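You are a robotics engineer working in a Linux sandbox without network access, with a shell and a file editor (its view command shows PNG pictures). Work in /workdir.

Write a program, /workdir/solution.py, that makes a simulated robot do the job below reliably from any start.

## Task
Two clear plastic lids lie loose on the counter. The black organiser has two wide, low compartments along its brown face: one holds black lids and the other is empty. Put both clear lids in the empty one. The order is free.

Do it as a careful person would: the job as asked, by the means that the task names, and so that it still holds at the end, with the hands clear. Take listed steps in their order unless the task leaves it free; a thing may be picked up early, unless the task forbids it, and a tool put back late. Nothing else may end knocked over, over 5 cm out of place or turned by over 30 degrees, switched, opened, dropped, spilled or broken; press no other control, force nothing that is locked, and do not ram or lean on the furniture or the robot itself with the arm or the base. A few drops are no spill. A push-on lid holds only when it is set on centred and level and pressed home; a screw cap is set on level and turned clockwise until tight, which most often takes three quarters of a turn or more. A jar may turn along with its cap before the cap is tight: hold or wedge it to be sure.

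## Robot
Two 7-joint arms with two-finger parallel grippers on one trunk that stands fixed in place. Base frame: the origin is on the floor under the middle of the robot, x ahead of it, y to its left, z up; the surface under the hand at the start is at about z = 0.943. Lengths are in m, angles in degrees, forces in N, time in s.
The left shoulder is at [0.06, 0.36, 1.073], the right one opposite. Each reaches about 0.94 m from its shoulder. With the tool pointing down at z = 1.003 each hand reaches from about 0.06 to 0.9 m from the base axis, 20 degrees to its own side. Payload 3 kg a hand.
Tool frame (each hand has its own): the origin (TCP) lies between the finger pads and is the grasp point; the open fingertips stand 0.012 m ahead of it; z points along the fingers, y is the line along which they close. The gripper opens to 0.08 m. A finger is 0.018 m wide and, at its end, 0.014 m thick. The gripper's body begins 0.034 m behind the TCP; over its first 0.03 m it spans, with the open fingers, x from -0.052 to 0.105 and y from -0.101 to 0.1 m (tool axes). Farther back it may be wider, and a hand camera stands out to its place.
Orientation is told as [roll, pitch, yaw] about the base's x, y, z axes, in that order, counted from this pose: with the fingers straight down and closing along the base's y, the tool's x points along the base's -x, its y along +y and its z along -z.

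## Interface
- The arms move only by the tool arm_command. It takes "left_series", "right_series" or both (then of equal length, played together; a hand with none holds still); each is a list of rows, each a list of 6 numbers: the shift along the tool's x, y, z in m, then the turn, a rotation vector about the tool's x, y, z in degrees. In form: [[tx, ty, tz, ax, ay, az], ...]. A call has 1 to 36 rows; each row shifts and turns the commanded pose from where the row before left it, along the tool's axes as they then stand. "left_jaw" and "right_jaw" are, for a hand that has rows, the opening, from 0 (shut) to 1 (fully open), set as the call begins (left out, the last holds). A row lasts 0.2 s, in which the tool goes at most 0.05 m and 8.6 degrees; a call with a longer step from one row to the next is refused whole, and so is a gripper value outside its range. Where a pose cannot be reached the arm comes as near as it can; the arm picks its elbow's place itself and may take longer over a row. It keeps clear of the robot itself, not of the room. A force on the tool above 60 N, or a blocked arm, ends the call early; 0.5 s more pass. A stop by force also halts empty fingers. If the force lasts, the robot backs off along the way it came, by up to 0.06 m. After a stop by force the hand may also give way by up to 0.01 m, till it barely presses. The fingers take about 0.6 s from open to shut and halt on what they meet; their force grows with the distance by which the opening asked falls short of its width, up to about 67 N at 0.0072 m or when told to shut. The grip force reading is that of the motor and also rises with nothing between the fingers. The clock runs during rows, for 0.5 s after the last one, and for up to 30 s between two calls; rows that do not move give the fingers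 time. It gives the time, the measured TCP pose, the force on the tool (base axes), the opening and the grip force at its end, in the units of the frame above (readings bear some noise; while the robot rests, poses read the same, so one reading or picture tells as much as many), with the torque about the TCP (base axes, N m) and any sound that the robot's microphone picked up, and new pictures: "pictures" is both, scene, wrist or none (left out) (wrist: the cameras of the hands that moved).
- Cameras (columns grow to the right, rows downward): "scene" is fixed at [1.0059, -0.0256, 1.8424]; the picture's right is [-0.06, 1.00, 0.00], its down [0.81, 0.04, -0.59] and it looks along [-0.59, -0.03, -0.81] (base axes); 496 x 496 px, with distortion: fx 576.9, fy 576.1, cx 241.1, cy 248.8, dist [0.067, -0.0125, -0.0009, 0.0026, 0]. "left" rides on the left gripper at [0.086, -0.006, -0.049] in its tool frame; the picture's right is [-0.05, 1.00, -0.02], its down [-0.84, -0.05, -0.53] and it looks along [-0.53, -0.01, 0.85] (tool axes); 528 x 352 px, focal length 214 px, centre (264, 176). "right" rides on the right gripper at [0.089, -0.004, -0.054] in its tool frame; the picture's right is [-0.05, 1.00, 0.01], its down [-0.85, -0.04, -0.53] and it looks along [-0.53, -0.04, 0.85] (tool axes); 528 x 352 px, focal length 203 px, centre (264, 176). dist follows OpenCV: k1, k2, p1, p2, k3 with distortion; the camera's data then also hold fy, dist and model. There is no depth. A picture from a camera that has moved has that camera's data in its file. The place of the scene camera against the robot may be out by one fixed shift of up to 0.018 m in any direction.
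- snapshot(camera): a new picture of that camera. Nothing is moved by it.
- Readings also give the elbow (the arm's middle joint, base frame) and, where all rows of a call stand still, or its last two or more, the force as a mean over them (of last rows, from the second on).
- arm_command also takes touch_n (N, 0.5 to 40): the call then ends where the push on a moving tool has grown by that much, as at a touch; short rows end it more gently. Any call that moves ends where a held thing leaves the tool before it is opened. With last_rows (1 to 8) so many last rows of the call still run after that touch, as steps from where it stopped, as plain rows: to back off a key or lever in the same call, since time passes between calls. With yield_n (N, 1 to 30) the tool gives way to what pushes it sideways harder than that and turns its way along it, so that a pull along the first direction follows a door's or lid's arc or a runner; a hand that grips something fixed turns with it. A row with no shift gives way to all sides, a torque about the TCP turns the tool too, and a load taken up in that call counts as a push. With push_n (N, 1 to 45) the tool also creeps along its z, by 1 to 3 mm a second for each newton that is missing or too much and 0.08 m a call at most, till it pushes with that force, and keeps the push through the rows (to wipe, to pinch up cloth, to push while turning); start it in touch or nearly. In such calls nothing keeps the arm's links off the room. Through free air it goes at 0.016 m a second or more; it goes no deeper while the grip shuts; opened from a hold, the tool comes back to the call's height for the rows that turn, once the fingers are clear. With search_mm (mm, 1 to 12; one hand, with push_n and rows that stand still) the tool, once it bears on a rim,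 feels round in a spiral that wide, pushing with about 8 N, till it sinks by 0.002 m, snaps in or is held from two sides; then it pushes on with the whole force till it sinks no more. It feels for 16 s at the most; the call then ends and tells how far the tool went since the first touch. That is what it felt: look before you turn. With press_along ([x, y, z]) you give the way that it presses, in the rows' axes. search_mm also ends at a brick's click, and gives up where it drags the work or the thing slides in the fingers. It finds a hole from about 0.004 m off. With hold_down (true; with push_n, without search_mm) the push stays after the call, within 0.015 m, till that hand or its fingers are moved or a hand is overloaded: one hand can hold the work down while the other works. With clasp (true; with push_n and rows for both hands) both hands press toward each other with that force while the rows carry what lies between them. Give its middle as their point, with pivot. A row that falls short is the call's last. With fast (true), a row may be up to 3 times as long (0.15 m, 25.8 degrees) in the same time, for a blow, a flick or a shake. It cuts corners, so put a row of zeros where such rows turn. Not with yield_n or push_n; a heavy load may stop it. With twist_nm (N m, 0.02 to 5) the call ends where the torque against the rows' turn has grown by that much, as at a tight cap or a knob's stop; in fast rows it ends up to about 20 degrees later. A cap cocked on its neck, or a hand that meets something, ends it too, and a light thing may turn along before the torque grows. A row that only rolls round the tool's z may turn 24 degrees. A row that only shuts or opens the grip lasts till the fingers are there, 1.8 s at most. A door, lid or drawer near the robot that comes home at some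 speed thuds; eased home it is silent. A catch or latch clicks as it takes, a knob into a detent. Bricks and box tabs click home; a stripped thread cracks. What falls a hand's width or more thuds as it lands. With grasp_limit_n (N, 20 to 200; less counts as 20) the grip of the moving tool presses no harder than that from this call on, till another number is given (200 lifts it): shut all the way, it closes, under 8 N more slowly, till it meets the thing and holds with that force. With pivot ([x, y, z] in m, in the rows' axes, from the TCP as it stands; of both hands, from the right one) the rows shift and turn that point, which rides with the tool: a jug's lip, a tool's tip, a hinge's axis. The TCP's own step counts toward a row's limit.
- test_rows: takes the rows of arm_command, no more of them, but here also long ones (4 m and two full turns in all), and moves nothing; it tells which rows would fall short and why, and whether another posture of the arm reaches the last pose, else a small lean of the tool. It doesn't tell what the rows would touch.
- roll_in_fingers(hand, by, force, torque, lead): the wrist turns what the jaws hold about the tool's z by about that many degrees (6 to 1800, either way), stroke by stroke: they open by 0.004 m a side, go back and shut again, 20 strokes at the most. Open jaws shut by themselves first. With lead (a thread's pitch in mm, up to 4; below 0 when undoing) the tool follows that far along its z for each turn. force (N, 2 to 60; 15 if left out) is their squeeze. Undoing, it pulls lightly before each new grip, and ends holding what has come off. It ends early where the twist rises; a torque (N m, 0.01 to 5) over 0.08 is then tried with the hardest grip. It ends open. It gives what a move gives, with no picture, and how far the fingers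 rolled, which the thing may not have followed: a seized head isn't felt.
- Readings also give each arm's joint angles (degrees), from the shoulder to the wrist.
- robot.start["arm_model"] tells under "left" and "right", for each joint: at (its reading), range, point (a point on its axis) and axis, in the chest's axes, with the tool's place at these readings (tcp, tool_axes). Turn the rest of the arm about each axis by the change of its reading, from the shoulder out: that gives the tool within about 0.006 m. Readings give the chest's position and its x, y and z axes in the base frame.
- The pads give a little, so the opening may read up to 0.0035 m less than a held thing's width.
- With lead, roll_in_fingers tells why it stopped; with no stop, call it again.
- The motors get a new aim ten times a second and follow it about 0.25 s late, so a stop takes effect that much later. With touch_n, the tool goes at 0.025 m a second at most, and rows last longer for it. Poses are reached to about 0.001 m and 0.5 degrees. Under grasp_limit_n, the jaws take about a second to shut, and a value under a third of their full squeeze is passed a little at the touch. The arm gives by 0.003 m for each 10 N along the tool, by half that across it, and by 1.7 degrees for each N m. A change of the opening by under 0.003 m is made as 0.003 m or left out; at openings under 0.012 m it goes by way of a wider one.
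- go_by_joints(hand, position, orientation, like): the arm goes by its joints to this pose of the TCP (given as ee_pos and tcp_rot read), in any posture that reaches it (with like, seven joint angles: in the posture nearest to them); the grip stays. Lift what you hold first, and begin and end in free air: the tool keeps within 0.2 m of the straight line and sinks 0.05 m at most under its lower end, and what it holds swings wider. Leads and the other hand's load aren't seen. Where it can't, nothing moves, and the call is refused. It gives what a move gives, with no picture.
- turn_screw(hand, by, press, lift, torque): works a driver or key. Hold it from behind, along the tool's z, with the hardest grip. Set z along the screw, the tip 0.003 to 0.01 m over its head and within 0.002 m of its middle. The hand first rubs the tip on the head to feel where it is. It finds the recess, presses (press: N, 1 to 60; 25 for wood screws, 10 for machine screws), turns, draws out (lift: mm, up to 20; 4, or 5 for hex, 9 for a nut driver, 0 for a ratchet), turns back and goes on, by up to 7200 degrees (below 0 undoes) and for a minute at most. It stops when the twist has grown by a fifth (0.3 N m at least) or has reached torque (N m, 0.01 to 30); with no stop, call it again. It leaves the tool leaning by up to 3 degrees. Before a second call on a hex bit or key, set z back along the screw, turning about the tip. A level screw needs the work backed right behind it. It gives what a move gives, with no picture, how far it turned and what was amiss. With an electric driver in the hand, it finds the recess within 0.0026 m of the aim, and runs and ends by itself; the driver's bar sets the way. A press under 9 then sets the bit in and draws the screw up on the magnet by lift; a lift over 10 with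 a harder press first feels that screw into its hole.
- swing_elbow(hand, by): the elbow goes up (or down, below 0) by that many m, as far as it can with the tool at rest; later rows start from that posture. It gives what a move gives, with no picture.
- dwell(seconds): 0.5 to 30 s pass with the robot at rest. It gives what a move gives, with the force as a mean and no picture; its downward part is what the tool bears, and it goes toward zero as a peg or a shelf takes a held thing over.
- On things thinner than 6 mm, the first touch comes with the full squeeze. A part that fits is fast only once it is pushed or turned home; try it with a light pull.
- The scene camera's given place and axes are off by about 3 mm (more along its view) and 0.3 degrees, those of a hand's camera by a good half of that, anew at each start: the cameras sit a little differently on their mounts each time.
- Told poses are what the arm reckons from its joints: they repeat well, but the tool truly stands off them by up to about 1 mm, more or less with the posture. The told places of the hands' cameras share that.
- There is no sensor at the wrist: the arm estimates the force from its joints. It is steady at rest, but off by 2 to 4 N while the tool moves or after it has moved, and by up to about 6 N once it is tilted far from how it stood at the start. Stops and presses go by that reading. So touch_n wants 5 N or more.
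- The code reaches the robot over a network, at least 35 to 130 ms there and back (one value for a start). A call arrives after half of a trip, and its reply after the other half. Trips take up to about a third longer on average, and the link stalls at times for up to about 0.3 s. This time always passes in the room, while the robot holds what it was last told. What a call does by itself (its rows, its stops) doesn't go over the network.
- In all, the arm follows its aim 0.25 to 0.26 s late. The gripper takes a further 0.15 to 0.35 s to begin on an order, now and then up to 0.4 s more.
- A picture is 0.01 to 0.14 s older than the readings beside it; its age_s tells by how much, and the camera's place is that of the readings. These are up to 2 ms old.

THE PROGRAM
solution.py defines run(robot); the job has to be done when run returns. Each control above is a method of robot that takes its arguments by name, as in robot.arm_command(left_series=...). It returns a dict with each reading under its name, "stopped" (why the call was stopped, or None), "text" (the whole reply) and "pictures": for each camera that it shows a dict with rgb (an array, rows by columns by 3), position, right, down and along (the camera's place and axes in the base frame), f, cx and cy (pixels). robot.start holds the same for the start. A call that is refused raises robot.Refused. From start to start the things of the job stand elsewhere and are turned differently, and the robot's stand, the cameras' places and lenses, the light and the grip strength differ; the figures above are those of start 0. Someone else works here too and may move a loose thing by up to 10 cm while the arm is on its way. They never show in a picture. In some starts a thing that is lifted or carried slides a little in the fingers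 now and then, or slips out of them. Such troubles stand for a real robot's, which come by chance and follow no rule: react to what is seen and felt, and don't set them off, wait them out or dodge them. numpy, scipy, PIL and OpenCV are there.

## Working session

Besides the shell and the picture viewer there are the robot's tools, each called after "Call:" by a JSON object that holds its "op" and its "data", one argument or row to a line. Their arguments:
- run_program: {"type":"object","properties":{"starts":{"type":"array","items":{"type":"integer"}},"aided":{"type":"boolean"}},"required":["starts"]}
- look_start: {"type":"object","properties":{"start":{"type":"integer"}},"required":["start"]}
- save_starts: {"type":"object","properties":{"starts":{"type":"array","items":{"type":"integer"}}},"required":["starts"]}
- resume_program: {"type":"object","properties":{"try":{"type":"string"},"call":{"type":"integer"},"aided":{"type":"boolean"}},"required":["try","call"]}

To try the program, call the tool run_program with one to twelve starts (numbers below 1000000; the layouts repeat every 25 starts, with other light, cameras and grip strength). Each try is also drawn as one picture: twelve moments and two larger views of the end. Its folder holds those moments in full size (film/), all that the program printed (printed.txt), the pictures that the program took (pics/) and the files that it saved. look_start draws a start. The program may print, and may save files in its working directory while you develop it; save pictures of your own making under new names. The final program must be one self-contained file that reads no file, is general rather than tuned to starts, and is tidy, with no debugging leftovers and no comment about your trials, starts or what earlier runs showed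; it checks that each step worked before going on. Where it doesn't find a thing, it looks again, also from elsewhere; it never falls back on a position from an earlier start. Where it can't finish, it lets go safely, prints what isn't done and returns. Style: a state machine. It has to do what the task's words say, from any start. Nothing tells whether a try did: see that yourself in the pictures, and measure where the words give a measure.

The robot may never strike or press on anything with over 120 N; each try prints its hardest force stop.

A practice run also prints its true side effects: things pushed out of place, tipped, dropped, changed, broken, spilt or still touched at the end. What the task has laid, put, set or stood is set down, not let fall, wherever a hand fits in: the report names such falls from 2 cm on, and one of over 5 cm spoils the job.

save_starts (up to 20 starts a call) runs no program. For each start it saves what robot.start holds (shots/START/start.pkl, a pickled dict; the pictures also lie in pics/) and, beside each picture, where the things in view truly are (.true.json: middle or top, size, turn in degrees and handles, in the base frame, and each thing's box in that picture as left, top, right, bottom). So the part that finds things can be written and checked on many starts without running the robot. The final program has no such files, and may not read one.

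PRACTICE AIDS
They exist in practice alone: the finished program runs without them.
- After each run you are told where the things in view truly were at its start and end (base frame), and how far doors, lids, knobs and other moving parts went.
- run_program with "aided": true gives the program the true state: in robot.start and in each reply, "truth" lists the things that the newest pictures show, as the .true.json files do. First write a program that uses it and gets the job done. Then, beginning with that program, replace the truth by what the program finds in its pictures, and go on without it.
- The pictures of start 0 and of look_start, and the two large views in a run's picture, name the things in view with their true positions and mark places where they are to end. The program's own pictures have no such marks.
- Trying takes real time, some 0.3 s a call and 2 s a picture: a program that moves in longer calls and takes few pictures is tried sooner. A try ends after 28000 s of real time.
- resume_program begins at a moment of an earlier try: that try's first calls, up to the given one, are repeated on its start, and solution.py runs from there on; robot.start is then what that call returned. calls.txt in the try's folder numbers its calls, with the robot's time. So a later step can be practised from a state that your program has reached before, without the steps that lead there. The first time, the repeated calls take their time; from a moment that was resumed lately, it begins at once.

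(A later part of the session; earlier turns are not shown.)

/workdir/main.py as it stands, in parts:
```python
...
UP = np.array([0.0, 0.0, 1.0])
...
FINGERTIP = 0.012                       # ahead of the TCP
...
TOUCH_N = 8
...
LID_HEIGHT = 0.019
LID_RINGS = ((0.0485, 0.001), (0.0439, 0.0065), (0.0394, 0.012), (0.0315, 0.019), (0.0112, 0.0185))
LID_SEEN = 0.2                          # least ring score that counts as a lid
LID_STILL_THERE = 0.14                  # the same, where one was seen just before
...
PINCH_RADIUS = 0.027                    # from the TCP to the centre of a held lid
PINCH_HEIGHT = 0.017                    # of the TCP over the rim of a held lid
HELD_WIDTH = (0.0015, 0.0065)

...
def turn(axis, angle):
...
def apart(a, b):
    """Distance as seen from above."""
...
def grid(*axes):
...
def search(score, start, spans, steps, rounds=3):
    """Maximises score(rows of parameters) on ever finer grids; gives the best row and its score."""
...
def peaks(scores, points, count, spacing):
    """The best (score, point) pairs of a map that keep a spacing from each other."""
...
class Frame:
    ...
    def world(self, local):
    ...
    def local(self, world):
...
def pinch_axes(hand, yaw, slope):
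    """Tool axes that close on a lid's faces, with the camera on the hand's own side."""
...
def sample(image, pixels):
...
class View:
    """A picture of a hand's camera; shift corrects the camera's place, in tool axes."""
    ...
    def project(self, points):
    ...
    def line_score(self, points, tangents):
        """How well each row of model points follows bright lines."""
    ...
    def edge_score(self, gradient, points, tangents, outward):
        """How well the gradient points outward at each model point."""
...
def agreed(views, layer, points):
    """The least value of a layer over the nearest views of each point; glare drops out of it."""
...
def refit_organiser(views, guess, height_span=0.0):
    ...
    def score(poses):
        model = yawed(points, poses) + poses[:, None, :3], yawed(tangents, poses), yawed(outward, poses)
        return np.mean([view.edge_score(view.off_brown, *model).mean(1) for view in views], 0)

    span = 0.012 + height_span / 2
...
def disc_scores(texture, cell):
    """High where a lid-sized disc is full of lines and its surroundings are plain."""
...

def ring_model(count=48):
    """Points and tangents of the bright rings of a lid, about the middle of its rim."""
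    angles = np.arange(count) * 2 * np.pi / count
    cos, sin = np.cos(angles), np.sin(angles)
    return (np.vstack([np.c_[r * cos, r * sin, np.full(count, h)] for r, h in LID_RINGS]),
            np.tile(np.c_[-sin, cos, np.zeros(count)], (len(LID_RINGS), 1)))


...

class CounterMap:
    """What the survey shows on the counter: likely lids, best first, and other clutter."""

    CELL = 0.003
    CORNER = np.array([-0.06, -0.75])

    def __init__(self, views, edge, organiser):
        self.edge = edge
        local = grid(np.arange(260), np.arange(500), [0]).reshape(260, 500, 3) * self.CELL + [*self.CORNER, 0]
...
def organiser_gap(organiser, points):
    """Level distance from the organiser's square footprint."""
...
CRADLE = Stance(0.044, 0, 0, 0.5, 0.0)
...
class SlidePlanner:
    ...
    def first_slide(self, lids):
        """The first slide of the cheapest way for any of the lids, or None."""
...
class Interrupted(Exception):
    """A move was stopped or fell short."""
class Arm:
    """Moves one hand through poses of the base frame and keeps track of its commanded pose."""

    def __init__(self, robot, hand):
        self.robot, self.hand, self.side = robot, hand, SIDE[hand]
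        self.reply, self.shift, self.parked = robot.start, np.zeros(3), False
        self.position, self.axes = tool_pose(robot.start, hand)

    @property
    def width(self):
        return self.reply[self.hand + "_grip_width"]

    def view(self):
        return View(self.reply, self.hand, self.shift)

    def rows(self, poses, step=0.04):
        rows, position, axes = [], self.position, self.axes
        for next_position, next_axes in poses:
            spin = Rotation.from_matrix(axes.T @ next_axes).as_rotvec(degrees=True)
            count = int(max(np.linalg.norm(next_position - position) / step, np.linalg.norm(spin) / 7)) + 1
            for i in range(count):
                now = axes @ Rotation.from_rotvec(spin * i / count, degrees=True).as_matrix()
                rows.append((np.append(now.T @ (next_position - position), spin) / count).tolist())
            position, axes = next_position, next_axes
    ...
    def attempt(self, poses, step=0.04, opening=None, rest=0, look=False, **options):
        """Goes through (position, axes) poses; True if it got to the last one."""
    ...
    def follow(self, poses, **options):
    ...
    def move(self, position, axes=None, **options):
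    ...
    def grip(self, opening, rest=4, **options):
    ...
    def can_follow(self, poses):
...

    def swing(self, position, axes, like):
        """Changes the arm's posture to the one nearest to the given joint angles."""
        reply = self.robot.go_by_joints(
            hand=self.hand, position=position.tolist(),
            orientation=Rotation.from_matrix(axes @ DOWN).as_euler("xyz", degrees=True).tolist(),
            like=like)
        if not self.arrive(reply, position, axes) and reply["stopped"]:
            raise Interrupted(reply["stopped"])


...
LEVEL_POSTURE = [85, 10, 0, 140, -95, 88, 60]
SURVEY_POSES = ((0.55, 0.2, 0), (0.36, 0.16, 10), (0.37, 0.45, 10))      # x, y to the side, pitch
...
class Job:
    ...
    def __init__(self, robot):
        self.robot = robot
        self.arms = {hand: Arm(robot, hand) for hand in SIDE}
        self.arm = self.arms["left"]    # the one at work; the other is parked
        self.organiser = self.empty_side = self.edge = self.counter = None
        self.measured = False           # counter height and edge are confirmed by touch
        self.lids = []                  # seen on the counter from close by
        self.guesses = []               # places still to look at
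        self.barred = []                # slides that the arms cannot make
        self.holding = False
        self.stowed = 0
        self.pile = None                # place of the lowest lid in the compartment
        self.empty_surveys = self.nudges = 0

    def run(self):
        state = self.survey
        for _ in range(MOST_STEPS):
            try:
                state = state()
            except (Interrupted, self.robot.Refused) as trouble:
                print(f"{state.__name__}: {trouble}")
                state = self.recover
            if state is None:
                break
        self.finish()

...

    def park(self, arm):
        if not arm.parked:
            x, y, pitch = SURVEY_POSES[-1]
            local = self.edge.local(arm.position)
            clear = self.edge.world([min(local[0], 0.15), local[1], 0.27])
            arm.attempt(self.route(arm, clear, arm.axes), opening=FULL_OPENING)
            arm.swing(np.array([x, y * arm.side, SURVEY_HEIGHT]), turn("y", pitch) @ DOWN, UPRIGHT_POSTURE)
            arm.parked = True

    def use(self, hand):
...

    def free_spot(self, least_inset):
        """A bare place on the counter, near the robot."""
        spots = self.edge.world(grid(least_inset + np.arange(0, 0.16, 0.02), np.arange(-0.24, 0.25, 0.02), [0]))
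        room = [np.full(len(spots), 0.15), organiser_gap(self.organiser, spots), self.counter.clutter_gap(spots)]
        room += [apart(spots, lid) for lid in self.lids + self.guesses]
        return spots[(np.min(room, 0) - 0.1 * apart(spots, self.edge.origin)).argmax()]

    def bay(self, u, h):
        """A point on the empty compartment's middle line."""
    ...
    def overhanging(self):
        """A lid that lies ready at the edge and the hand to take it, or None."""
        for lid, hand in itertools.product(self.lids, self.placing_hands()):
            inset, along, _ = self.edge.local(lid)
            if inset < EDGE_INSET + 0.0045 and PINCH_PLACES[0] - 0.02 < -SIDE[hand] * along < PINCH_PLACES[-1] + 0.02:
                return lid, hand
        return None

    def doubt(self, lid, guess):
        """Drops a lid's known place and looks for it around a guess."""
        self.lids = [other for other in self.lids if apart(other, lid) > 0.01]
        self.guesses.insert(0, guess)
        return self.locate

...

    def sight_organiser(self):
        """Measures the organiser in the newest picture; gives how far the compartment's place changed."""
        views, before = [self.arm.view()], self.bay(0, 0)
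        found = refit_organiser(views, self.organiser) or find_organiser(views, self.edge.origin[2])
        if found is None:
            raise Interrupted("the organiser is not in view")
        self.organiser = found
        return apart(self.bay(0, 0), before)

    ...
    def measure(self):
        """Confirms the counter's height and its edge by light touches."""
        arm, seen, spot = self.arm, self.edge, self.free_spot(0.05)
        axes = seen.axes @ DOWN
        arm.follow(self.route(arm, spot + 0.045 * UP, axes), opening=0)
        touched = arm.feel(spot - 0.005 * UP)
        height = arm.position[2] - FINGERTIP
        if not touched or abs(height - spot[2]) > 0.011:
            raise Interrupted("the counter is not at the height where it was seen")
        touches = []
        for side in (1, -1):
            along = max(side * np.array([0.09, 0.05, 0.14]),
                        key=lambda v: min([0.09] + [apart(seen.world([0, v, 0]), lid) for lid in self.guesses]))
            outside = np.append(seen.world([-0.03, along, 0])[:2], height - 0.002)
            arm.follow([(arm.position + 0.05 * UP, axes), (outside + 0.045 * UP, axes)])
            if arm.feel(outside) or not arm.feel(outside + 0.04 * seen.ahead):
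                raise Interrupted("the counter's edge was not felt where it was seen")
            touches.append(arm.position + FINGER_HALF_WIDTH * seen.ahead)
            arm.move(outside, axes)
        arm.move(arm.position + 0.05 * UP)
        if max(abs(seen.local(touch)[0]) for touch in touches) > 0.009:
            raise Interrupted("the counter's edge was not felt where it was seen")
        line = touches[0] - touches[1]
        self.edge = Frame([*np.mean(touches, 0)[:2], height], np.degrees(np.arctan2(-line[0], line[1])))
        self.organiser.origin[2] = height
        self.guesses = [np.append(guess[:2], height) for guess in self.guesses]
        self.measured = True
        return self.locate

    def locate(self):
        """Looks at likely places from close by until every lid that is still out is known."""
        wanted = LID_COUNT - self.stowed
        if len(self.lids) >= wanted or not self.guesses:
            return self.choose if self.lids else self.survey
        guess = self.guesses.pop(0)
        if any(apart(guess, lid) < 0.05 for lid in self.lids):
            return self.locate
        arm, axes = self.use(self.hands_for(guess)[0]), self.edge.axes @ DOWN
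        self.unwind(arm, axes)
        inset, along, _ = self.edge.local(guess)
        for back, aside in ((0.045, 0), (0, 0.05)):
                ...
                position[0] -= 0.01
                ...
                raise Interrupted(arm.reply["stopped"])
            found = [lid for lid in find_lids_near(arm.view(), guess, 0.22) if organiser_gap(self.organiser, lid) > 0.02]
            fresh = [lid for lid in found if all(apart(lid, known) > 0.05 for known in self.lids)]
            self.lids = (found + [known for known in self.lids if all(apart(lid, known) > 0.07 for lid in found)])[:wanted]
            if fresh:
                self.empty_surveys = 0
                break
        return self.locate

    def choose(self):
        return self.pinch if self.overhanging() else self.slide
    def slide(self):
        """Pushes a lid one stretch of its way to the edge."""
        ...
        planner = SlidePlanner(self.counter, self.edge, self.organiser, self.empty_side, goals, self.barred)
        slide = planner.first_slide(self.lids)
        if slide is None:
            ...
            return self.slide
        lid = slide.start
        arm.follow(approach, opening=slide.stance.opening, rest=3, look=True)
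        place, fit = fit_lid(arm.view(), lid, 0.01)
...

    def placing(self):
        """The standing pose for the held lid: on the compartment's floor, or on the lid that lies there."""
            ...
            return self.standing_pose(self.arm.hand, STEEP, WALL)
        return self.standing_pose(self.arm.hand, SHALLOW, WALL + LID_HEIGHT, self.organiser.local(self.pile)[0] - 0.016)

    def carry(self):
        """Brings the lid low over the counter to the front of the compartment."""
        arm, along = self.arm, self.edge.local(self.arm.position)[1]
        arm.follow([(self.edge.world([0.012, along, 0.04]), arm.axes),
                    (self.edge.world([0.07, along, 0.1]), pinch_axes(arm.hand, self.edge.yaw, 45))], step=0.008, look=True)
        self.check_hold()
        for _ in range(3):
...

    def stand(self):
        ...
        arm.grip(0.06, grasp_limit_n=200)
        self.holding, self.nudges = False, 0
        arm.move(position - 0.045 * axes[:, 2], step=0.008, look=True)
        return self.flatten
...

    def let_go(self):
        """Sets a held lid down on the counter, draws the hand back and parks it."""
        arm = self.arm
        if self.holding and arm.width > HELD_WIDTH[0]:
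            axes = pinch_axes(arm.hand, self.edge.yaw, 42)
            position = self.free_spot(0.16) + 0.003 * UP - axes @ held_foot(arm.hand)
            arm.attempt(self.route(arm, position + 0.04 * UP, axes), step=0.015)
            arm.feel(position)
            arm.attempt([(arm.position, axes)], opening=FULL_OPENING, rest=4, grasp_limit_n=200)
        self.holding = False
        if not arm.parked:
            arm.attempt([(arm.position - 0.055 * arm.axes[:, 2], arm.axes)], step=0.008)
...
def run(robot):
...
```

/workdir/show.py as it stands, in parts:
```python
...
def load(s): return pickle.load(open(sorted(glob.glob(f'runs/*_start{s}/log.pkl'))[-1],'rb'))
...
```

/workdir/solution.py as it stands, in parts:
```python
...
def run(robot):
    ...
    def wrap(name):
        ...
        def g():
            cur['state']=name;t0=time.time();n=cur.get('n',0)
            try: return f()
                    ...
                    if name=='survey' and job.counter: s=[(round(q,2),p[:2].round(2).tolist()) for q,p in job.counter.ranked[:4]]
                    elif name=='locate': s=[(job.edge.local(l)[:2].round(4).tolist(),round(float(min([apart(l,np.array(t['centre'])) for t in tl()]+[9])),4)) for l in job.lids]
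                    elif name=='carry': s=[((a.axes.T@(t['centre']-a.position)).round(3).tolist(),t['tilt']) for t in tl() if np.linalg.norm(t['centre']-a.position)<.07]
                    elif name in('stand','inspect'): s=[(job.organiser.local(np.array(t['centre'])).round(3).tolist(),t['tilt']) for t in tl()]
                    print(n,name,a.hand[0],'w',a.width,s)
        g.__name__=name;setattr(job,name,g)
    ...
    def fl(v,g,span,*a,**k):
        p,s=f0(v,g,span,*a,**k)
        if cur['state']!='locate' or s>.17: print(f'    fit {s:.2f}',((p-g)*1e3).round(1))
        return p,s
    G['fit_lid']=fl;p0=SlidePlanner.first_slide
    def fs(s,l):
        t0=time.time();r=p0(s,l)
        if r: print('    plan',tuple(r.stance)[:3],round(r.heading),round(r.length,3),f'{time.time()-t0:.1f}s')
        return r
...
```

View /workdir/v/b.jpg

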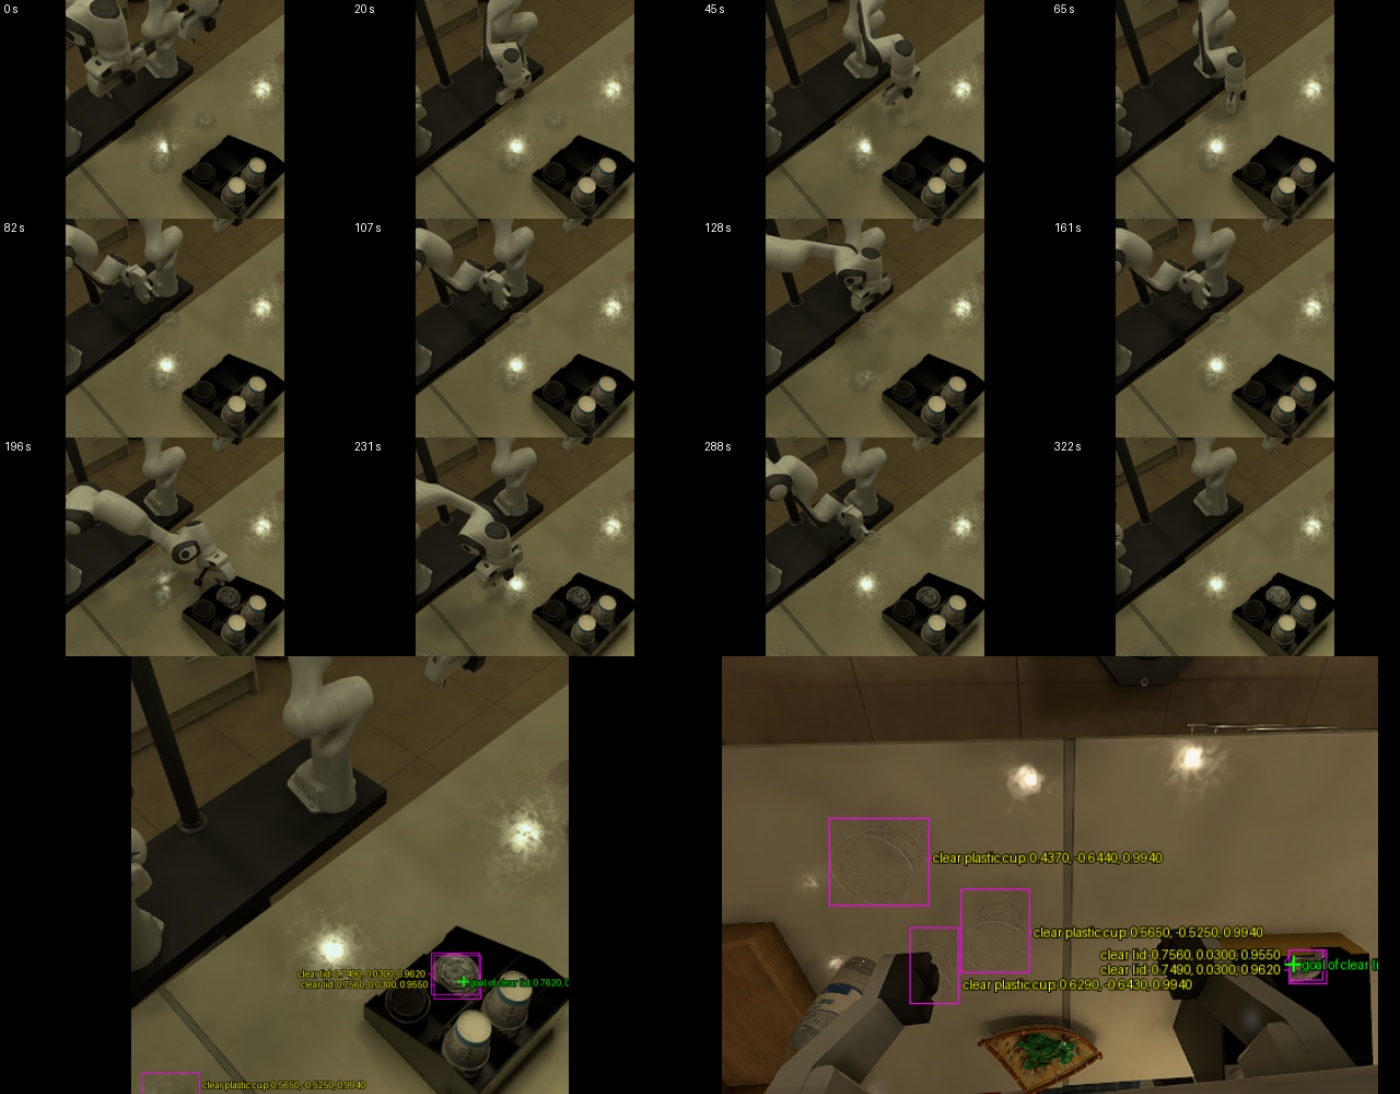

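View /workdir/v/a.jpg

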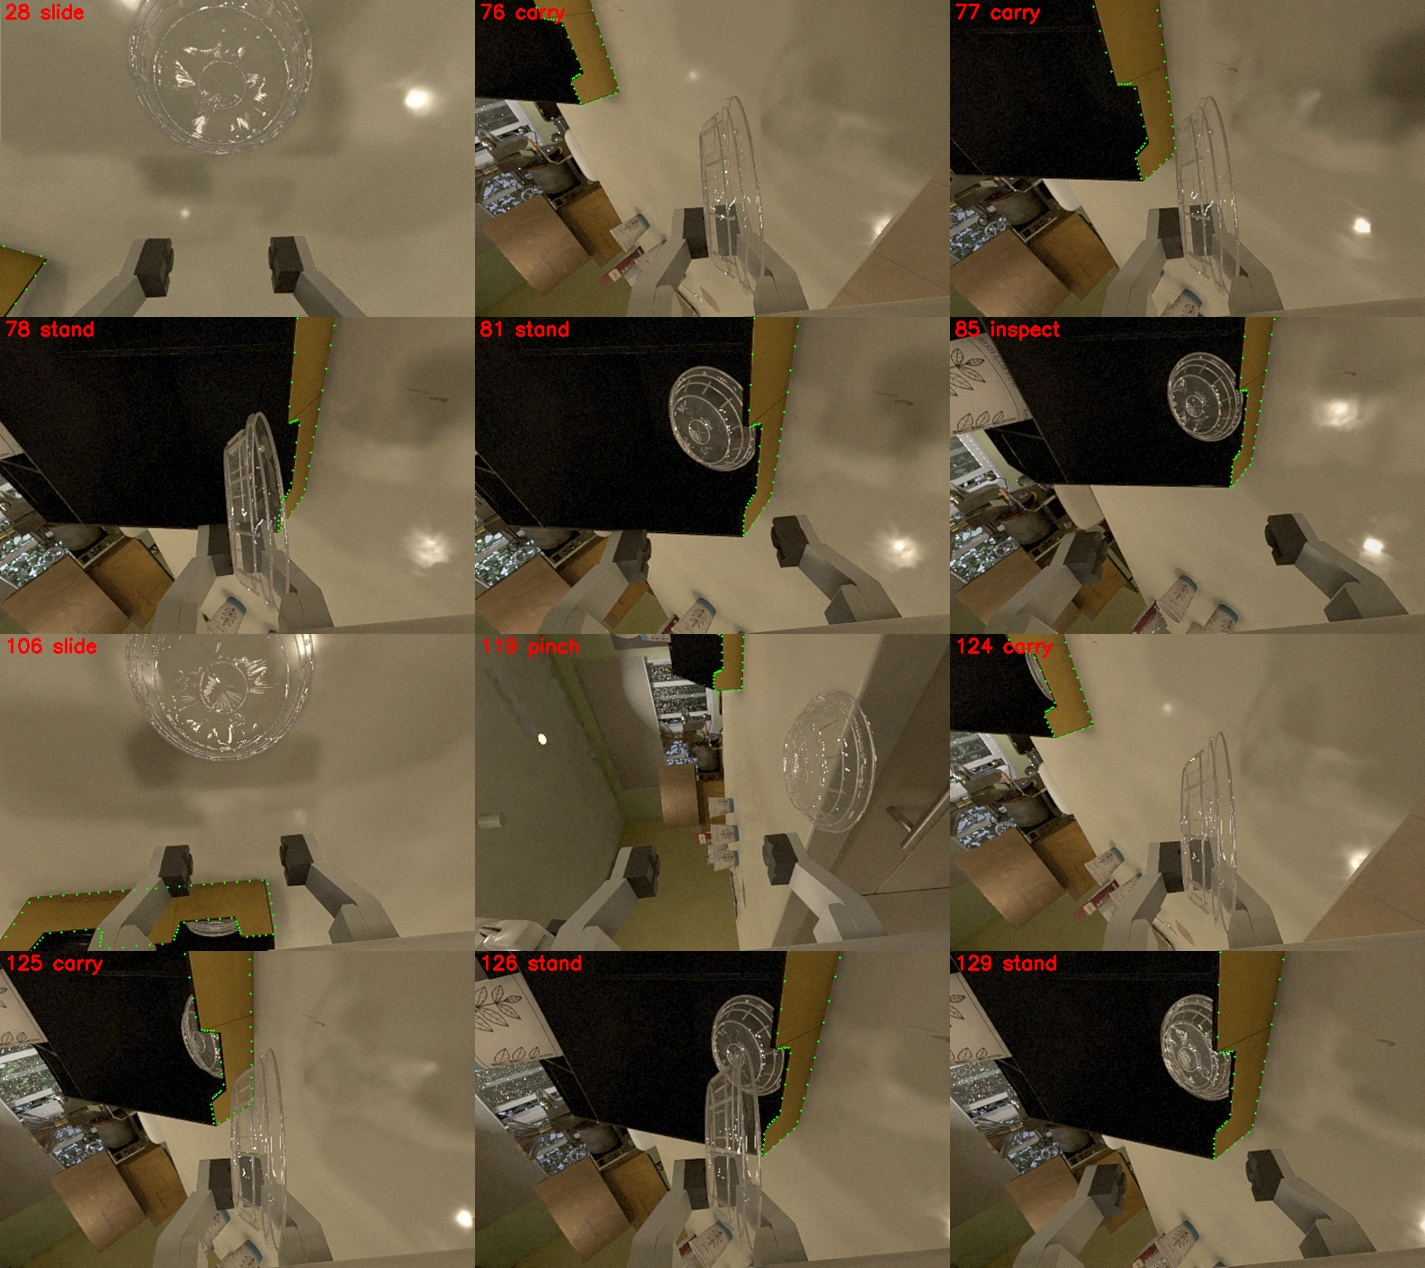

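```bash
cd /workdir && cp main.py main_v1.py && python3 - <<'EOF'
s=open('main.py').read()
def rep(a,b,n=1):
    global s
    assert s.count(a)==n,(s.count(a),a)
    s=s.replace(a,b)
def between(a,b,new):
    global s
    i=s.index(a);j=s.index(b,i)
    s=s[:i]+new+s[j:]

# organiser fit: by the visible share
rep('''        return np.mean([view.edge_score(view.off_brown, *model).mean(1) for view in views], 0)
''','''        seen = np.mean([sample(view.clear, view.project(model[0])).mean(1) for view in views], 0)
        return np.mean([view.edge_score(view.off_brown, *model).mean(1) for view in views], 0) / np.maximum(seen, 0.5)
''')

between('def ring_model(','class CounterMap','''Lid = namedtuple("Lid", "place upturned score")       # the place is that of its middle, on the ground


def ring_model(upturned, count=48):
    """Points and tangents of the bright rings of a lid that lies on its rim, or on its dome."""
    angles = np.arange(count) * 2 * np.pi / count
    cos, sin = np.cos(angles), np.sin(angles)
    rings = [np.c_[r * cos, r * sin, np.full(count, LID_HEIGHT - h if upturned else h)] for r, h in LID_RINGS]
    return np.vstack(rings), np.tile(np.c_[-sin, cos, np.zeros(count)], (len(rings), 1))


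def fit_lid(view, guess, span, ways=(False, True)):
    """The level lid that fits the picture best near a guess."""
    lids = []
    for upturned in ways:
        points, tangents = ring_model(upturned)
        place, score = search(lambda places: view.line_score(places[:, None] + points, tangents),
                              guess, [span, span, 0.0036], [0.001, 0.001, np.clip(span / 6, 0.001, 0.003)])
        lids.append(Lid(np.append(place[:2], guess[2]), upturned, score - 0.05 * upturned))
    return max(lids, key=lambda lid: lid.score)


def find_lids_near(view, guess, span):
    """The lids that a close view shows around a guess, nearest first."""
    steps = np.arange(-span, span, 0.003)
    points = (guess + grid(steps, steps, [0])).reshape(len(steps), -1, 3)
    scores = disc_scores(agreed([view], "texture", points + 0.008 * UP), 0.003)
    lids = []
    for start in [guess] + [point for score, point in peaks(scores, points, 5, 0.02) if score > 0.1]:
        if not any(apart(start, lid.place) < 0.07 and lid.score > 2 * LID_SEEN for lid in lids):
            lids.append(fit_lid(view, start, 0.016))
    best = []
    for lid in sorted(lids, key=lambda lid: -lid.score):
        if lid.score > LID_SEEN and all(apart(lid.place, other.place) > 0.07 for other in best):
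            best.append(lid)
    return sorted(best, key=lambda lid: apart(lid.place, guess))


''')

between('        self.holding = False\n        self.stowed = 0','    def run(self):','''        self.doubted = None             # place at which a quick check did not show the lid
        self.way_back = None            # while a lid is held: poses that return it to the edge
        self.stowed = 0
        self.pile = None                # place of the lowest lid in the compartment
        self.empty_surveys = 0

''')
rep('''    def park(self, arm):
        if not arm.parked:
            x, y, pitch = SURVEY_POSES[-1]
''','''    @property
    def places(self):
        return [lid.place for lid in self.lids]

    def park(self, arm):
        if not arm.parked:
            x, y, pitch = SURVEY_POSES[-1]
''')
rep("room += [apart(spots, lid) for lid in self.lids + self.guesses]","room += [apart(spots, guess) for guess in self.guesses]")
rep('''    def free_spot(self, least_inset):''','''    def free_spot(self):''')
rep("grid(least_inset + np.arange(0, 0.16, 0.02),","grid(np.arange(0.05, 0.2, 0.02),")
rep("self.free_spot(0.05)","self.free_spot()")
rep('''            inset, along, _ = self.edge.local(lid)
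            if inset <''','''            inset, along, _ = self.edge.local(lid.place)
            if inset <''')
between('    def doubt(self','    def sight_organiser','''    def forget(self, lid):
        self.lids = [other for other in self.lids if other is not lid]

    def look_again(self, lid, guess):
        """Drops a lid's known place and looks for it around a guess."""
        self.forget(lid)
        self.guesses.insert(0, guess)
        return self.locate

    def still_there(self, lid, span):
        """Whether the newest picture shows the lid; a doubt that a closer look has cleared is not raised again."""
        seen = fit_lid(self.arm.view(), lid.place, span, [lid.upturned])
        if seen.score > LID_STILL_THERE and apart(seen.place, lid.place) < 0.005:
            return True
        cleared = self.doubted is not None and apart(self.doubted, lid.place) < 0.003
        self.doubted = lid.place
        return cleared

    def holding(self):
        if self.arm.width < HELD_WIDTH[0]:
            self.way_back = None
        return self.way_back is not None

    def check_hold(self):
        if not self.holding():
            raise Interrupted("the lid is no longer in the fingers")

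''')
rep("if any(apart(guess, lid) < 0.05 for lid in self.lids):","if any(apart(guess, place) < 0.05 for place in self.places):")
between('            found = [lid for lid in find_lids_near(arm.view()','                self.empty_surveys = 0','''            found = [lid for lid in find_lids_near(arm.view(), guess, 0.22)
                     if organiser_gap(self.organiser, lid.place) > 0.02]
            fresh = [lid for lid in found if all(apart(lid.place, place) > 0.07 for place in self.places)]
            if fresh and apart(fresh[0].place, guess) > 0.05:
                self.guesses.insert(0, fresh[0].place)
                break
            if fresh:
                self.lids.append(fresh[0])
''')
rep("slide = planner.first_slide(self.lids)","slide = planner.first_slide(self.places)")
between('        lid = slide.start\n','    def placing(self)','''        lid = min(self.lids, key=lambda lid: apart(lid.place, slide.start))
        arm.follow(approach, opening=slide.stance.opening, rest=3, look=True)
        if not self.still_there(lid, 0.01):
            return self.look_again(lid, lid.place)
        arm.move(slide.first + 0.025 * UP, step=0.012)
        lowered = arm.attempt([(slide.first, slide.axes)], step=0.005, touch_n=TOUCH_N, look=slide.stance is CRADLE)
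        if not lowered or slide.stance is CRADLE and not self.still_there(lid, 0.005):
            return self.look_again(lid, lid.place)
        if slide.length > 0.04:
            arm.move(slide.last - 0.02 * slide.way, step=0.011)
        arm.follow([(slide.last, slide.axes)] * 2 + [(slide.last - 0.008 * slide.way, slide.axes)], step=0.004)
        self.doubted = None
        return self.look_again(lid, slide.end)

    def pinch(self):
        """Takes the overhanging part of a lid by its faces and lifts it a little."""
        lid, hand = self.overhanging()
        arm, level = self.use(hand), pinch_axes(hand, self.edge.yaw, 0)
        inset, along, _ = self.edge.local(lid.place)
        arm.move(np.maximum(arm.position, [-9, -9, lid.place[2] + 0.24]), opening=PINCH_OPENING)
        arm.swing(self.edge.world([-0.04, along, 0.22]), level, LEVEL_POSTURE)
        arm.move(self.edge.world([-0.005, along, 0.11]), pinch_axes(hand, self.edge.yaw, 50), look=True)
        if not self.still_there(lid, 0.008):
            self.park(arm)
            return self.look_again(lid, lid.place)
        arm.move(self.edge.world([-0.065, along, 0.085]), level)
        height = LID_HEIGHT - PINCH_HEIGHT if lid.upturned else PINCH_HEIGHT
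        roll = arm.roll_over() if lid.upturned else 0
        axes = level @ turn("z", roll)
        inside = self.edge.world([min(inset - PINCH_RADIUS, -FINGERTIP - 0.002), along, height])
        arm.move(self.edge.world([-0.065, along, height]), axes, step=0.02)
        arm.move(inside, axes, step=0.005, touch_n=TOUCH_N)
        arm.grip(0, rest=14, grasp_limit_n=20)
        lifted = HELD_WIDTH[0] < arm.width and arm.attempt([(inside + 0.008 * UP, axes)], step=0.004, rest=2)
        if not (lifted and HELD_WIDTH[0] < arm.width < HELD_WIDTH[1]):
            arm.attempt([(inside, axes)], step=0.004)
            arm.grip(PINCH_OPENING, grasp_limit_n=200)
            raise Interrupted("the lid was not pinched properly")
        self.forget(lid)
        self.way_back = [(self.edge.world([0.07, along, 0.1]), pinch_axes(hand, self.edge.yaw, 45)),
                         (self.edge.world([0.012, along, 0.04]), level),
                         (self.edge.world([-FINGERTIP - 0.002, along, PINCH_HEIGHT + 0.008]), level),
                         (self.edge.world([-FINGERTIP - 0.002, along, PINCH_HEIGHT]), level)]
        if roll:
            arm.move(self.edge.world([0.005, along, 0.075]), axes, step=0.008)
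            arm.roll_over([-roll])
        return self.carry

''')
between('        arm, along = self.arm, self.edge.local(arm.position)[1]' if False else '        arm, along = self.arm, self.edge.local(self.arm.position)[1]','        self.check_hold()','''        arm = self.arm
        arm.follow(self.way_back[1::-1], step=0.008, look=True)
''')
rep('''        self.holding, self.nudges = False, 0
''','''        self.way_back = None
''')
rep("self.organiser.local(self.pile)[0] - 0.016)","max(self.organiser.local(self.pile)[0] - 0.012, 0.058))")
between('    def let_go(self):','        if not arm.parked:\n            arm.attempt([(arm.position - 0.055','''    def let_go(self):
        """Lays a held lid back where it was taken, draws the hand back and parks it."""
        arm = self.arm
        if self.holding():
            rise = [(arm.position + 0.04 * UP - 0.02 * self.organiser.ahead, arm.axes), (self.bay(-0.09, 0.15), arm.axes)]
            near = organiser_gap(self.organiser, arm.position) < 0.06
            arm.attempt(rise * bool(near) + self.way_back[:-1], step=0.008)
            arm.attempt(self.way_back[-1:], step=0.004, touch_n=TOUCH_N)
            arm.attempt([(arm.position, arm.axes)], opening=PINCH_OPENING, rest=4, grasp_limit_n=200)
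            self.way_back = None
''')
rep('''        if not arm.parked:
            arm.attempt([(arm.position - 0.055''','''        if self.edge is not None and not arm.parked:
            arm.attempt([(arm.position - 0.055''')
rep('''HELD_WIDTH = (''','''PINCH_OPENING = 0.052
HELD_WIDTH = (''')
rep('''    def swing(self, position, axes, like):''','''    def roll_over(self, angles=(180, -180)):
        """Rolls the hand half a turn about its fingers, by the first angle that the wrist allows."""
        for angle in angles:
            poses = [(self.position, self.axes @ turn("z", angle * share)) for share in (1 / 3, 2 / 3, 1)]
            if self.can_follow(poses):
                self.follow(poses)
                return angle
        raise Interrupted(f"the {self.hand} hand cannot roll over")

    def swing(self, position, axes, like):''')
open('main.py','w').write(s)

d=open('dev.txt').read()
d=d.replace("""s=[(job.edge.local(l)[:2].round(4).tolist(),round(float(min([apart(l,np.array(t['centre'])) for t in tl()]+[9])),4)) for l in job.lids]""","""s=[(job.edge.local(l.place)[:2].round(4).tolist(),'UP'*l.upturned,round(l.score,2),round(float(min([apart(l.place,np.array(t['centre'])) for t in tl()]+[9])),4)) for l in job.lids[-1:]]""")
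d=d.replace("""        p,s=f0(v,g,span,*a,**k)
        if cur['state']!='locate' or s>.17: print(f'    fit {s:.2f}',((p-g)*1e3).round(1))
        return p,s""","""        l=f0(v,g,span,*a,**k)
        if cur['state']!='locate': cur['fits']+=f' fit {l.score:.2f}'+'UP'*l.upturned+str(((l.place-g)[:2]*1e3).round().astype(int))
        return l""")
d=d.replace("cur['state']=name;","cur['state']=name;cur['fits']='';").replace("'w',a.width,s)","a.width if name in('pinch','carry','flatten') else '',s,cur['fits'])")
d=d.replace("""if r: print('    plan',tuple(r.stance)[:3],round(r.heading),round(r.length,3),f'{time.time()-t0:.1f}s')""","""if r: cur['fits']+=f'{"" if r.stance is CRADLE else tuple(r.stance)[:3]} {round(r.heading)} {r.length:.3f}'""")
open('dev.txt','w').write(d)
EOF
cat > t5.py <<'EOF'
from show import *
for s in (95,77):
  for t,r in load(s):
    if t=='locate' and r['pictures']:
        h=list(r['pictures'])[0];v=M.View(r,h,r['shift'][h])
        tl=[x for x in r['truth'] if x['name']=='clear lid']
        if not tl: continue
        x=min(tl,key=lambda x:M.apart(np.array(x['centre']),v.tcp));c=np.append(x['centre'][:2],r['edge'][0][2])
        f=M.find_lids_near(v,c+[.006,.005,0],.22)
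        print(s,r['call'],x['tilt'],[round(M.fit_lid(v,c,.016,[w]).score,2) for w in(0,1)],[(round(M.apart(l.place,c),4),l.upturned,round(l.score,2)) for l in f])
EOF
python3 t5.py | sed 's/np.float64//g'
```

```text
95 15 0 [0.65, 0.06] [((0.0005), False, 0.65)]
95 16 0 [0.59, 0.09] [((0.0006), False, 0.59)]
95 23 0 [0.59, 0.14] [((0.0006), False, 0.59)]
95 45 0 [0.55, 0.09] [((0.0008), False, 0.55)]
95 46 180 [0.22, 0.21] [((0.0081), False, 0.22)]
95 49 180 [0.24, 0.23] [((0.0078), False, 0.24)]
95 52 180 [0.24, 0.23] [((0.0076), False, 0.24)]
95 55 180 [0.24, 0.22] [((0.0076), False, 0.24)]
95 58 180 [0.24, 0.25] [((0.0007), True, 0.25)]
95 61 180 [0.23, 0.25] [((0.0006), True, 0.25)]
95 64 180 [0.22, 0.2] [((0.0098), False, 0.22)]
95 67 180 [0.23, 0.28] [((0.0004), True, 0.28)]
95 70 180 [0.23, 0.24] [((0.0009), True, 0.24)]
95 73 180 [0.28, 0.29] [((0.0006), True, 0.29)]
95 76 180 [0.21, 0.23] [((0.0005), True, 0.23)]
95 79 180 [0.21, 0.29] [((0.0006), True, 0.29)]
95 82 180 [0.23, 0.24] [((0.0008), True, 0.24)]
95 85 180 [0.21, 0.23] [((0.0006), True, 0.23)]
95 88 180 [0.25, 0.25] [((0.0098), False, 0.25)]
95 91 180 [0.22, 0.21] [((0.0146), False, 0.22)]
95 94 180 [0.21, 0.27] [((0.0005), True, 0.27)]
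95 97 180 [0.24, 0.26] [((0.0004), True, 0.26)]
95 100 180 [0.26, 0.26] [((0.01), False, 0.26)]
95 103 180 [0.23, 0.24] [((0.0008), True, 0.24)]
95 106 180 [0.22, 0.23] [((0.0011), True, 0.23)]
95 109 180 [0.22, 0.24] [((0.0008), True, 0.24)]
95 112 180 [0.22, 0.25] [((0.0009), True, 0.25)]
95 115 180 [0.19, 0.19] []
95 116 180 [0.12, 0.31] [((0.0013), True, 0.31)]
95 122 0 [0.55, 0.09] [((0.0012), False, 0.55)]
95 129 0 [0.51, 0.07] [((0.0008), False, 0.51)]
95 136 0 [0.64, 0.15] [((0.0007), False, 0.64)]
95 156 180 [0.14, 0.39] [((0.0013), True, 0.39), ((0.1584), True, 0.33)]
95 157 180 [0.17, 0.36] [((0.0018), True, 0.36), ((0.1586), True, 0.34)]
95 158 180 [0.21, 0.28] [((0.0008), True, 0.28), ((0.1586), True, 0.35)]
95 161 180 [0.14, 0.42] [((0.0013), True, 0.42), ((0.1595), True, 0.33)]
95 162 180 [0.16, 0.36] [((0.0016), True, 0.36), ((0.1583), True, 0.33)]
95 165 180 [0.22, 0.35] [((0.0011), True, 0.35), ((0.1588), True, 0.39)]
95 168 180 [0.27, 0.31] [((0.0006), True, 0.31), ((0.159), True, 0.37)]
95 171 180 [0.16, 0.38] [((0.0013), True, 0.38), ((0.1581), True, 0.35)]
95 172 180 [0.17, 0.38] [((0.0016), True, 0.38), ((0.1592), True, 0.36)]
95 175 180 [0.25, 0.27] [((0.0006), True, 0.27), ((0.1583), True, 0.32)]
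77 17 0 [0.58, 0.07] [((0.0014), False, 0.58)]
77 20 0 [0.15, 0.07] []
77 21 0 [0.42, 0.09] [((0.0013), False, 0.42)]
77 26 0 [0.3, 0.09] [((0.0004), False, 0.3)]
77 33 0 [0.39, 0.07] [((0.0018), False, 0.39)]
77 45 0 [0.57, 0.1] [((0.0014), False, 0.57)]
77 46 0 [0.44, 0.08] [((0.0013), False, 0.44)]
77 56 0 [0.6, 0.06] [((0.0013), False, 0.6)]
77 57 0 [0.46, 0.07] [((0.0015), False, 0.46)]
77 67 0 [0.6, 0.08] [((0.0014), False, 0.6)]
77 68 0 [0.44, 0.08] [((0.0015), False, 0.44)]
77 97 0 [0.52, 0.07] [((0.0011), False, 0.52)]
77 104 0 [0.63, 0.07] [((0.002), False, 0.63)]
77 109 0 [0.59, 0.08] [((0.0016), False, 0.59)]
77 116 0 [0.59, 0.08] [((0.0018), False, 0.59)]
```

```bash
cd /workdir && sed -i 's/upturned, score - 0.05 \* upturned))/upturned, score))/' main.py && cat main.py dev.txt > solution.py && python3 -c "import solution" && python3 -m pyflakes main.py 2>&1 | head
```

```text
python3.13: No module named pyflakes
```

Call:
{"op": "run_program", "data": {
  "starts": [100,101,103,104],
  "aided": true
}}

```text
start 100: the program crashed; ended at 132 s after 54 calls; force stops 0; side effects: none; picture: runs/014_start100/film.png
truly, at the start (base frame, m): clear lid middle [0.563, -0.234, 0.952], turned -61.0 degrees; organiser front left bay top [0.733, -0.016, 0.947], turned -99.0 degrees; clear lid middle [0.571, 0.155, 0.952], turned 103.0 degrees; paper cup middle [0.72, 0.461, 0.989], turned -44.0 degrees
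truly, at the end (base frame, m): clear lid middle [0.563, -0.234, 0.952], turned -61.0 degrees; organiser front left bay top [0.733, -0.016, 0.947], turned -99.0 degrees; clear lid middle [0.722, -0.012, 0.956], turned 98.0 degrees; black lid middle [0.698, -0.156, 1.035], turned -122.0 degrees; black lid middle [0.698, -0.155, 1.027], turned 92.0 degrees; black lid middle [0.698, -0.155, 1.019], turned -9.0 degrees; black lid middle [0.698, -0.155, 1.011], turned 137.0 degrees; black lid middle [0.698, -0.154, 1.003], turned -32.0 degrees; black lid middle [0.698, -0.154, 0.995], turned 2.0 degrees; black lid middle [0.698, -0.154, 0.987], turned 81.0 degrees; black lid middle [0.698, -0.154, 0.979], turned -88.0 degrees; black lid middle [0.698, -0.154, 0.971], turned -144.0 degrees; black lid middle [0.698, -0.154, 0.964], turned -21.0 degrees; black lid middle [0.698, -0.154, 0.956], turned -122.0 degrees; paper cup middle [0.851, -0.072, 1.114], turned 164.0 degrees; black cup organiser middle [0.782, -0.09, 1.026], turned -99.0 degrees
truly, parts that move: top counter chest drawer slides from 0 (shut) to 475 (open) mm: 0 at the start, 0 to 0 on the way, 0 at the end; second counter chest drawer slides from 0 (shut) to 475 (open) mm: 0 at the start, 0 to 0 on the way, 0 at the end
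0 survey l  [(0.35, [0.57, 0.16]), (0.3, [0.57, -0.23]), (0.24, [0.87, 0.55]), (0.22, [0.73, 0.47])] 
3 measure l   
14 locate l  [([0.2398, 0.183], '', 0.3, 0.001)] 
15 locate r  [([0.2749, -0.2057], '', 0.29, 0.0014)] 
18 slide l    -6 0.095 fit 0.32[0 0] fit 0.18[ 3 -1]
26 locate l  [([0.145, 0.1838], '', 0.26, 0.001)] 
27 slide l    28 0.164 fit 0.38[0 0] fit 0.33[0 0]
33 locate l  [([0.0109, 0.0909], '', 0.48, 0.0013)] 
34 pinch r 0.0049   fit 0.42[-2  0]
44 carry r 0.0049 [([0.0, 0.007, 0.025], 52)] 
46 stand r  [([-0.057, -0.179, 0.009], 0), ([0.063, 0.067, 0.013], 0)] 
50 flatten r 0.0  
53 inspect r  [([-0.057, -0.179, 0.009], 0), ([0.063, 0.067, 0.013], 0)]  fit 0.79[-13   2]
Traceback (most recent call last):
  File "solution.py", line 1114, in run
    try: job.run()
         ~~~~~~~^^
  File "solution.py", line 683, in run
    state = state()
  File "solution.py", line 1092, in g
    try: return f()
                ~^^
  File "solution.py", line 1027, in inspect
    place, fit = fit_lid(arm.view(), self.bay(0.076, WALL), 0.03)
    ^^^^^^^^^^
ValueError: too many values to unpack (expected 2)

start 101: the program crashed; ended at 113 s after 45 calls; force stops 0; side effects: none; picture: runs/014_start101/film.png
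truly, at the start (base frame, m): clear lid middle [0.488, -0.219, 0.955], turned -150.0 degrees; organiser front left bay top [0.904, -0.014, 0.949], turned -88.0 degrees; clear lid middle [0.555, -0.068, 0.955], turned -176.0 degrees
truly, at the end (base frame, m): clear lid middle [0.884, -0.011, 0.959], turned -142.0 degrees; organiser front left bay top [0.904, -0.014, 0.949], turned -88.0 degrees; clear lid middle [0.555, -0.068, 0.955], turned -176.0 degrees; black lid middle [0.897, -0.158, 1.038], turned -111.0 degrees; black lid middle [0.897, -0.157, 1.03], turned 103.0 degrees; black lid middle [0.897, -0.157, 1.022], turned 2.0 degrees; black lid middle [0.897, -0.157, 1.014], turned 148.0 degrees; black lid middle [0.897, -0.157, 1.006], turned -21.0 degrees; black lid middle [0.897, -0.156, 0.998], turned 13.0 degrees; black lid middle [0.897, -0.156, 0.99], turned 92.0 degrees; black lid middle [0.897, -0.156, 0.982], turned -77.0 degrees; black lid middle [0.897, -0.156, 0.974], turned -133.0 degrees; black lid middle [0.897, -0.156, 0.967], turned -9.0 degrees; paper cup middle [1.031, -0.046, 1.116], turned 175.0 degrees; paper cup middle [1.031, -0.046, 1.107], turned -162.0 degrees; paper cup middle [1.031, -0.046, 1.098], turned -140.0 degrees
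truly, parts that move: top counter chest drawer slides from 0 (shut) to 475 (open) mm: 0 at the start, 0 to 0 on the way, 0 at the end; second counter chest drawer slides from 0 (shut) to 475 (open) mm: 0 at the start, 0 to 0 on the way, 0 at the end
0 survey l  [(0.51, [0.49, -0.22]), (0.4, [0.55, -0.07]), (0.12, [0.81, 0.53]), (0.05, [0.64, 0.47])] 
3 measure l   
14 locate r  [([0.1791, -0.2116], '', 0.59, 0.0008)] 
17 locate r  [([0.2384, -0.0572], '', 0.57, 0.0003)] 
18 slide r    -23 0.180 fit 0.65[-1 -1] fit 0.37[-1  0]
24 locate r  [([0.0082, -0.1498], '', 0.64, 0.0011)] 
25 pinch l 0.0038   fit 0.62[-2  0]
35 carry l 0.0038 [([-0.002, -0.007, 0.025], 51)] 
37 stand l  [([0.023, 0.066, 0.049], 53), ([-0.277, 0.024, 0.01], 0)] 
41 flatten l 0.0  
44 inspect l  [([0.054, 0.069, 0.014], 0), ([-0.277, 0.024, 0.01], 0)]  fit 0.77[-22   1]
Traceback (most recent call last):
  File "solution.py", line 1114, in run
    try: job.run()
         ~~~~~~~^^
  File "solution.py", line 683, in run
    state = state()
  File "solution.py", line 1092, in g
    try: return f()
                ~^^
  File "solution.py", line 1027, in inspect
    place, fit = fit_lid(arm.view(), self.bay(0.076, WALL), 0.03)
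    ^^^^^^^^^^
ValueError: too many values to unpack (expected 2)

start 103: the program crashed; ended at 131 s after 52 calls; force stops 0; side effects: none; picture: runs/014_start103/film.png
truly, at the start (base frame, m): clear lid middle [0.648, -0.084, 0.957], turned 88.0 degrees; organiser front left bay top [0.87, 0.189, 0.951], turned -81.0 degrees; clear lid middle [0.588, 0.107, 0.957], turned -29.0 degrees
truly, at the end (base frame, m): clear lid middle [0.851, 0.186, 0.961], turned 105.0 degrees; organiser front left bay top [0.87, 0.189, 0.951], turned -81.0 degrees; clear lid middle [0.588, 0.107, 0.957], turned -29.0 degrees; black lid middle [0.88, 0.045, 1.04], turned -104.0 degrees; black lid middle [0.88, 0.046, 1.032], turned 110.0 degrees; black lid middle [0.88, 0.046, 1.024], turned 9.0 degrees; black lid middle [0.88, 0.046, 1.016], turned 155.0 degrees; black lid middle [0.88, 0.046, 1.008], turned -14.0 degrees; black lid middle [0.88, 0.046, 1.0], turned 20.0 degrees; black lid middle [0.88, 0.047, 0.992], turned 99.0 degrees; black lid middle [0.88, 0.047, 0.984], turned -70.0 degrees; black lid middle [0.88, 0.047, 0.976], turned -126.0 degrees; black lid middle [0.88, 0.047, 0.968], turned -3.0 degrees; paper cup middle [1.0, 0.172, 1.118], turned -178.0 degrees; paper cup middle [1.0, 0.172, 1.109], turned -156.0 degrees; paper cup middle [1.0, 0.172, 1.099], turned -133.0 degrees
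truly, parts that move: top counter chest drawer slides from 0 (shut) to 475 (open) mm: 0 at the start, 0 to 0 on the way, 0 at the end; second counter chest drawer slides from 0 (shut) to 475 (open) mm: 0 at the start, 0 to 0 on the way, 0 at the end
0 survey l  [(0.64, [0.59, 0.1]), (0.54, [0.65, -0.08]), (0.32, [0.35, 0.28]), (0.24, [0.67, 0.55])] 
3 measure l   
14 locate l  [([0.2497, 0.107], '', 0.52, 0.0005)] 
15 locate r  [([0.31, -0.0847], '', 0.51, 0.001)] 
18 slide r    0 0.180 fit 0.47[0 0] fit 0.45[0 0]
24 locate r  [([0.1315, -0.0854], '', 0.58, 0.0006)] 
25 slide r    2 0.122 fit 0.54[0 0] fit 0.50[0 0]
31 locate r  [([0.0115, -0.0898], '', 0.64, 0.0005)] 
32 pinch l 0.0044   fit 0.65[-2 -1]
42 carry l 0.0044 [([0.0, -0.008, 0.026], 51)] 
44 stand l  [([0.024, 0.067, 0.047], 51), ([-0.218, 0.029, 0.009], 0)] 
48 flatten l 0.0  
51 inspect l  [([0.054, 0.066, 0.013], 0), ([-0.218, 0.029, 0.009], 0)]  fit 0.78[-23  -5]
Traceback (most recent call last):
  File "solution.py", line 1114, in run
    try: job.run()
         ~~~~~~~^^
  File "solution.py", line 683, in run
    state = state()
  File "solution.py", line 1092, in g
    try: return f()
                ~^^
  File "solution.py", line 1027, in inspect
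    place, fit = fit_lid(arm.view(), self.bay(0.076, WALL), 0.03)
    ^^^^^^^^^^
ValueError: too many values to unpack (expected 2)

start 104: the program crashed; ended at 138 s after 56 calls; force stops 0; side effects: none; picture: runs/014_start104/film.png
truly, at the start (base frame, m): clear lid middle [0.638, -0.023, 0.946], turned -123.0 degrees; organiser front left bay top [0.878, 0.122, 0.94], turned -85.0 degrees; clear lid middle [0.655, 0.116, 0.946], turned -60.0 degrees
truly, at the end (base frame, m): clear lid middle [0.861, 0.114, 0.95], turned -105.0 degrees; organiser front left bay top [0.878, 0.122, 0.94], turned -85.0 degrees; clear lid middle [0.655, 0.116, 0.946], turned -60.0 degrees; black lid middle [0.879, -0.023, 1.029], turned -107.0 degrees; black lid middle [0.879, -0.022, 1.021], turned 106.0 degrees; black lid middle [0.879, -0.022, 1.013], turned 5.0 degrees; black lid middle [0.879, -0.022, 1.005], turned 151.0 degrees; black lid middle [0.879, -0.022, 0.997], turned -17.0 degrees; black lid middle [0.879, -0.021, 0.989], turned 16.0 degrees; black lid middle [0.879, -0.021, 0.981], turned 95.0 degrees; black lid middle [0.879, -0.021, 0.973], turned -74.0 degrees; black lid middle [0.879, -0.021, 0.965], turned -130.0 degrees; black lid middle [0.879, -0.021, 0.957], turned -6.0 degrees; black lid middle [0.879, -0.021, 0.949], turned -107.0 degrees; paper cup middle [1.007, 0.096, 1.107], turned 178.0 degrees; paper cup middle [1.007, 0.096, 1.098], turned -159.0 degrees
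truly, parts that move: top counter chest drawer slides from 0 (shut) to 475 (open) mm: 0 at the start, 0 to 0 on the way, 0 at the end; second counter chest drawer slides from 0 (shut) to 475 (open) mm: 0 at the start, 0 to 0 on the way, 0 at the end
0 survey l  [(0.47, [0.64, -0.02]), (0.43, [0.65, 0.11]), (0.25, [0.69, 0.53]), (0.07, [0.82, 0.22])] 
3 measure l   
14 locate r  [([0.2867, -0.0155], '', 0.46, 0.0013)] 
17 locate l  [([0.2996, 0.1239], '', 0.35, 0.0009)] 
20 slide r    4 0.152 fit 0.43[0 1] fit 0.35[0 0]
28 locate r  [([0.136, -0.0302], '', 0.45, 0.0015)] 
29 slide r    24 0.139 fit 0.43[-1  0] fit 0.41[0 0]
35 locate r  [([0.0105, -0.0905], '', 0.62, 0.0002)] 
36 pinch l 0.0042   fit 0.56[-1 -2]
46 carry l 0.0042 [([0.0, -0.008, 0.026], 51)] 
48 stand l  [([0.024, 0.067, 0.047], 51), ([-0.149, 0.081, 0.009], 0)] 
52 flatten l 0.0  
55 inspect l  [([0.056, 0.061, 0.013], 0), ([-0.149, 0.081, 0.009], 0)]  fit 0.79[-20  -9]
Traceback (most recent call last):
  File "solution.py", line 1114, in run
    try: job.run()
         ~~~~~~~^^
  File "solution.py", line 683, in run
    state = state()
  File "solution.py", line 1092, in g
    try: return f()
                ~^^
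  File "solution.py", line 1027, in inspect
    place, fit = fit_lid(arm.view(), self.bay(0.076, WALL), 0.03)
    ^^^^^^^^^^
ValueError: too many values to unpack (expected 2)
```

```bash
cd /workdir && python3 show.py 100:locate,pinch 101:stand,inspect 104:stand,inspect
```

```text
(no output)
```

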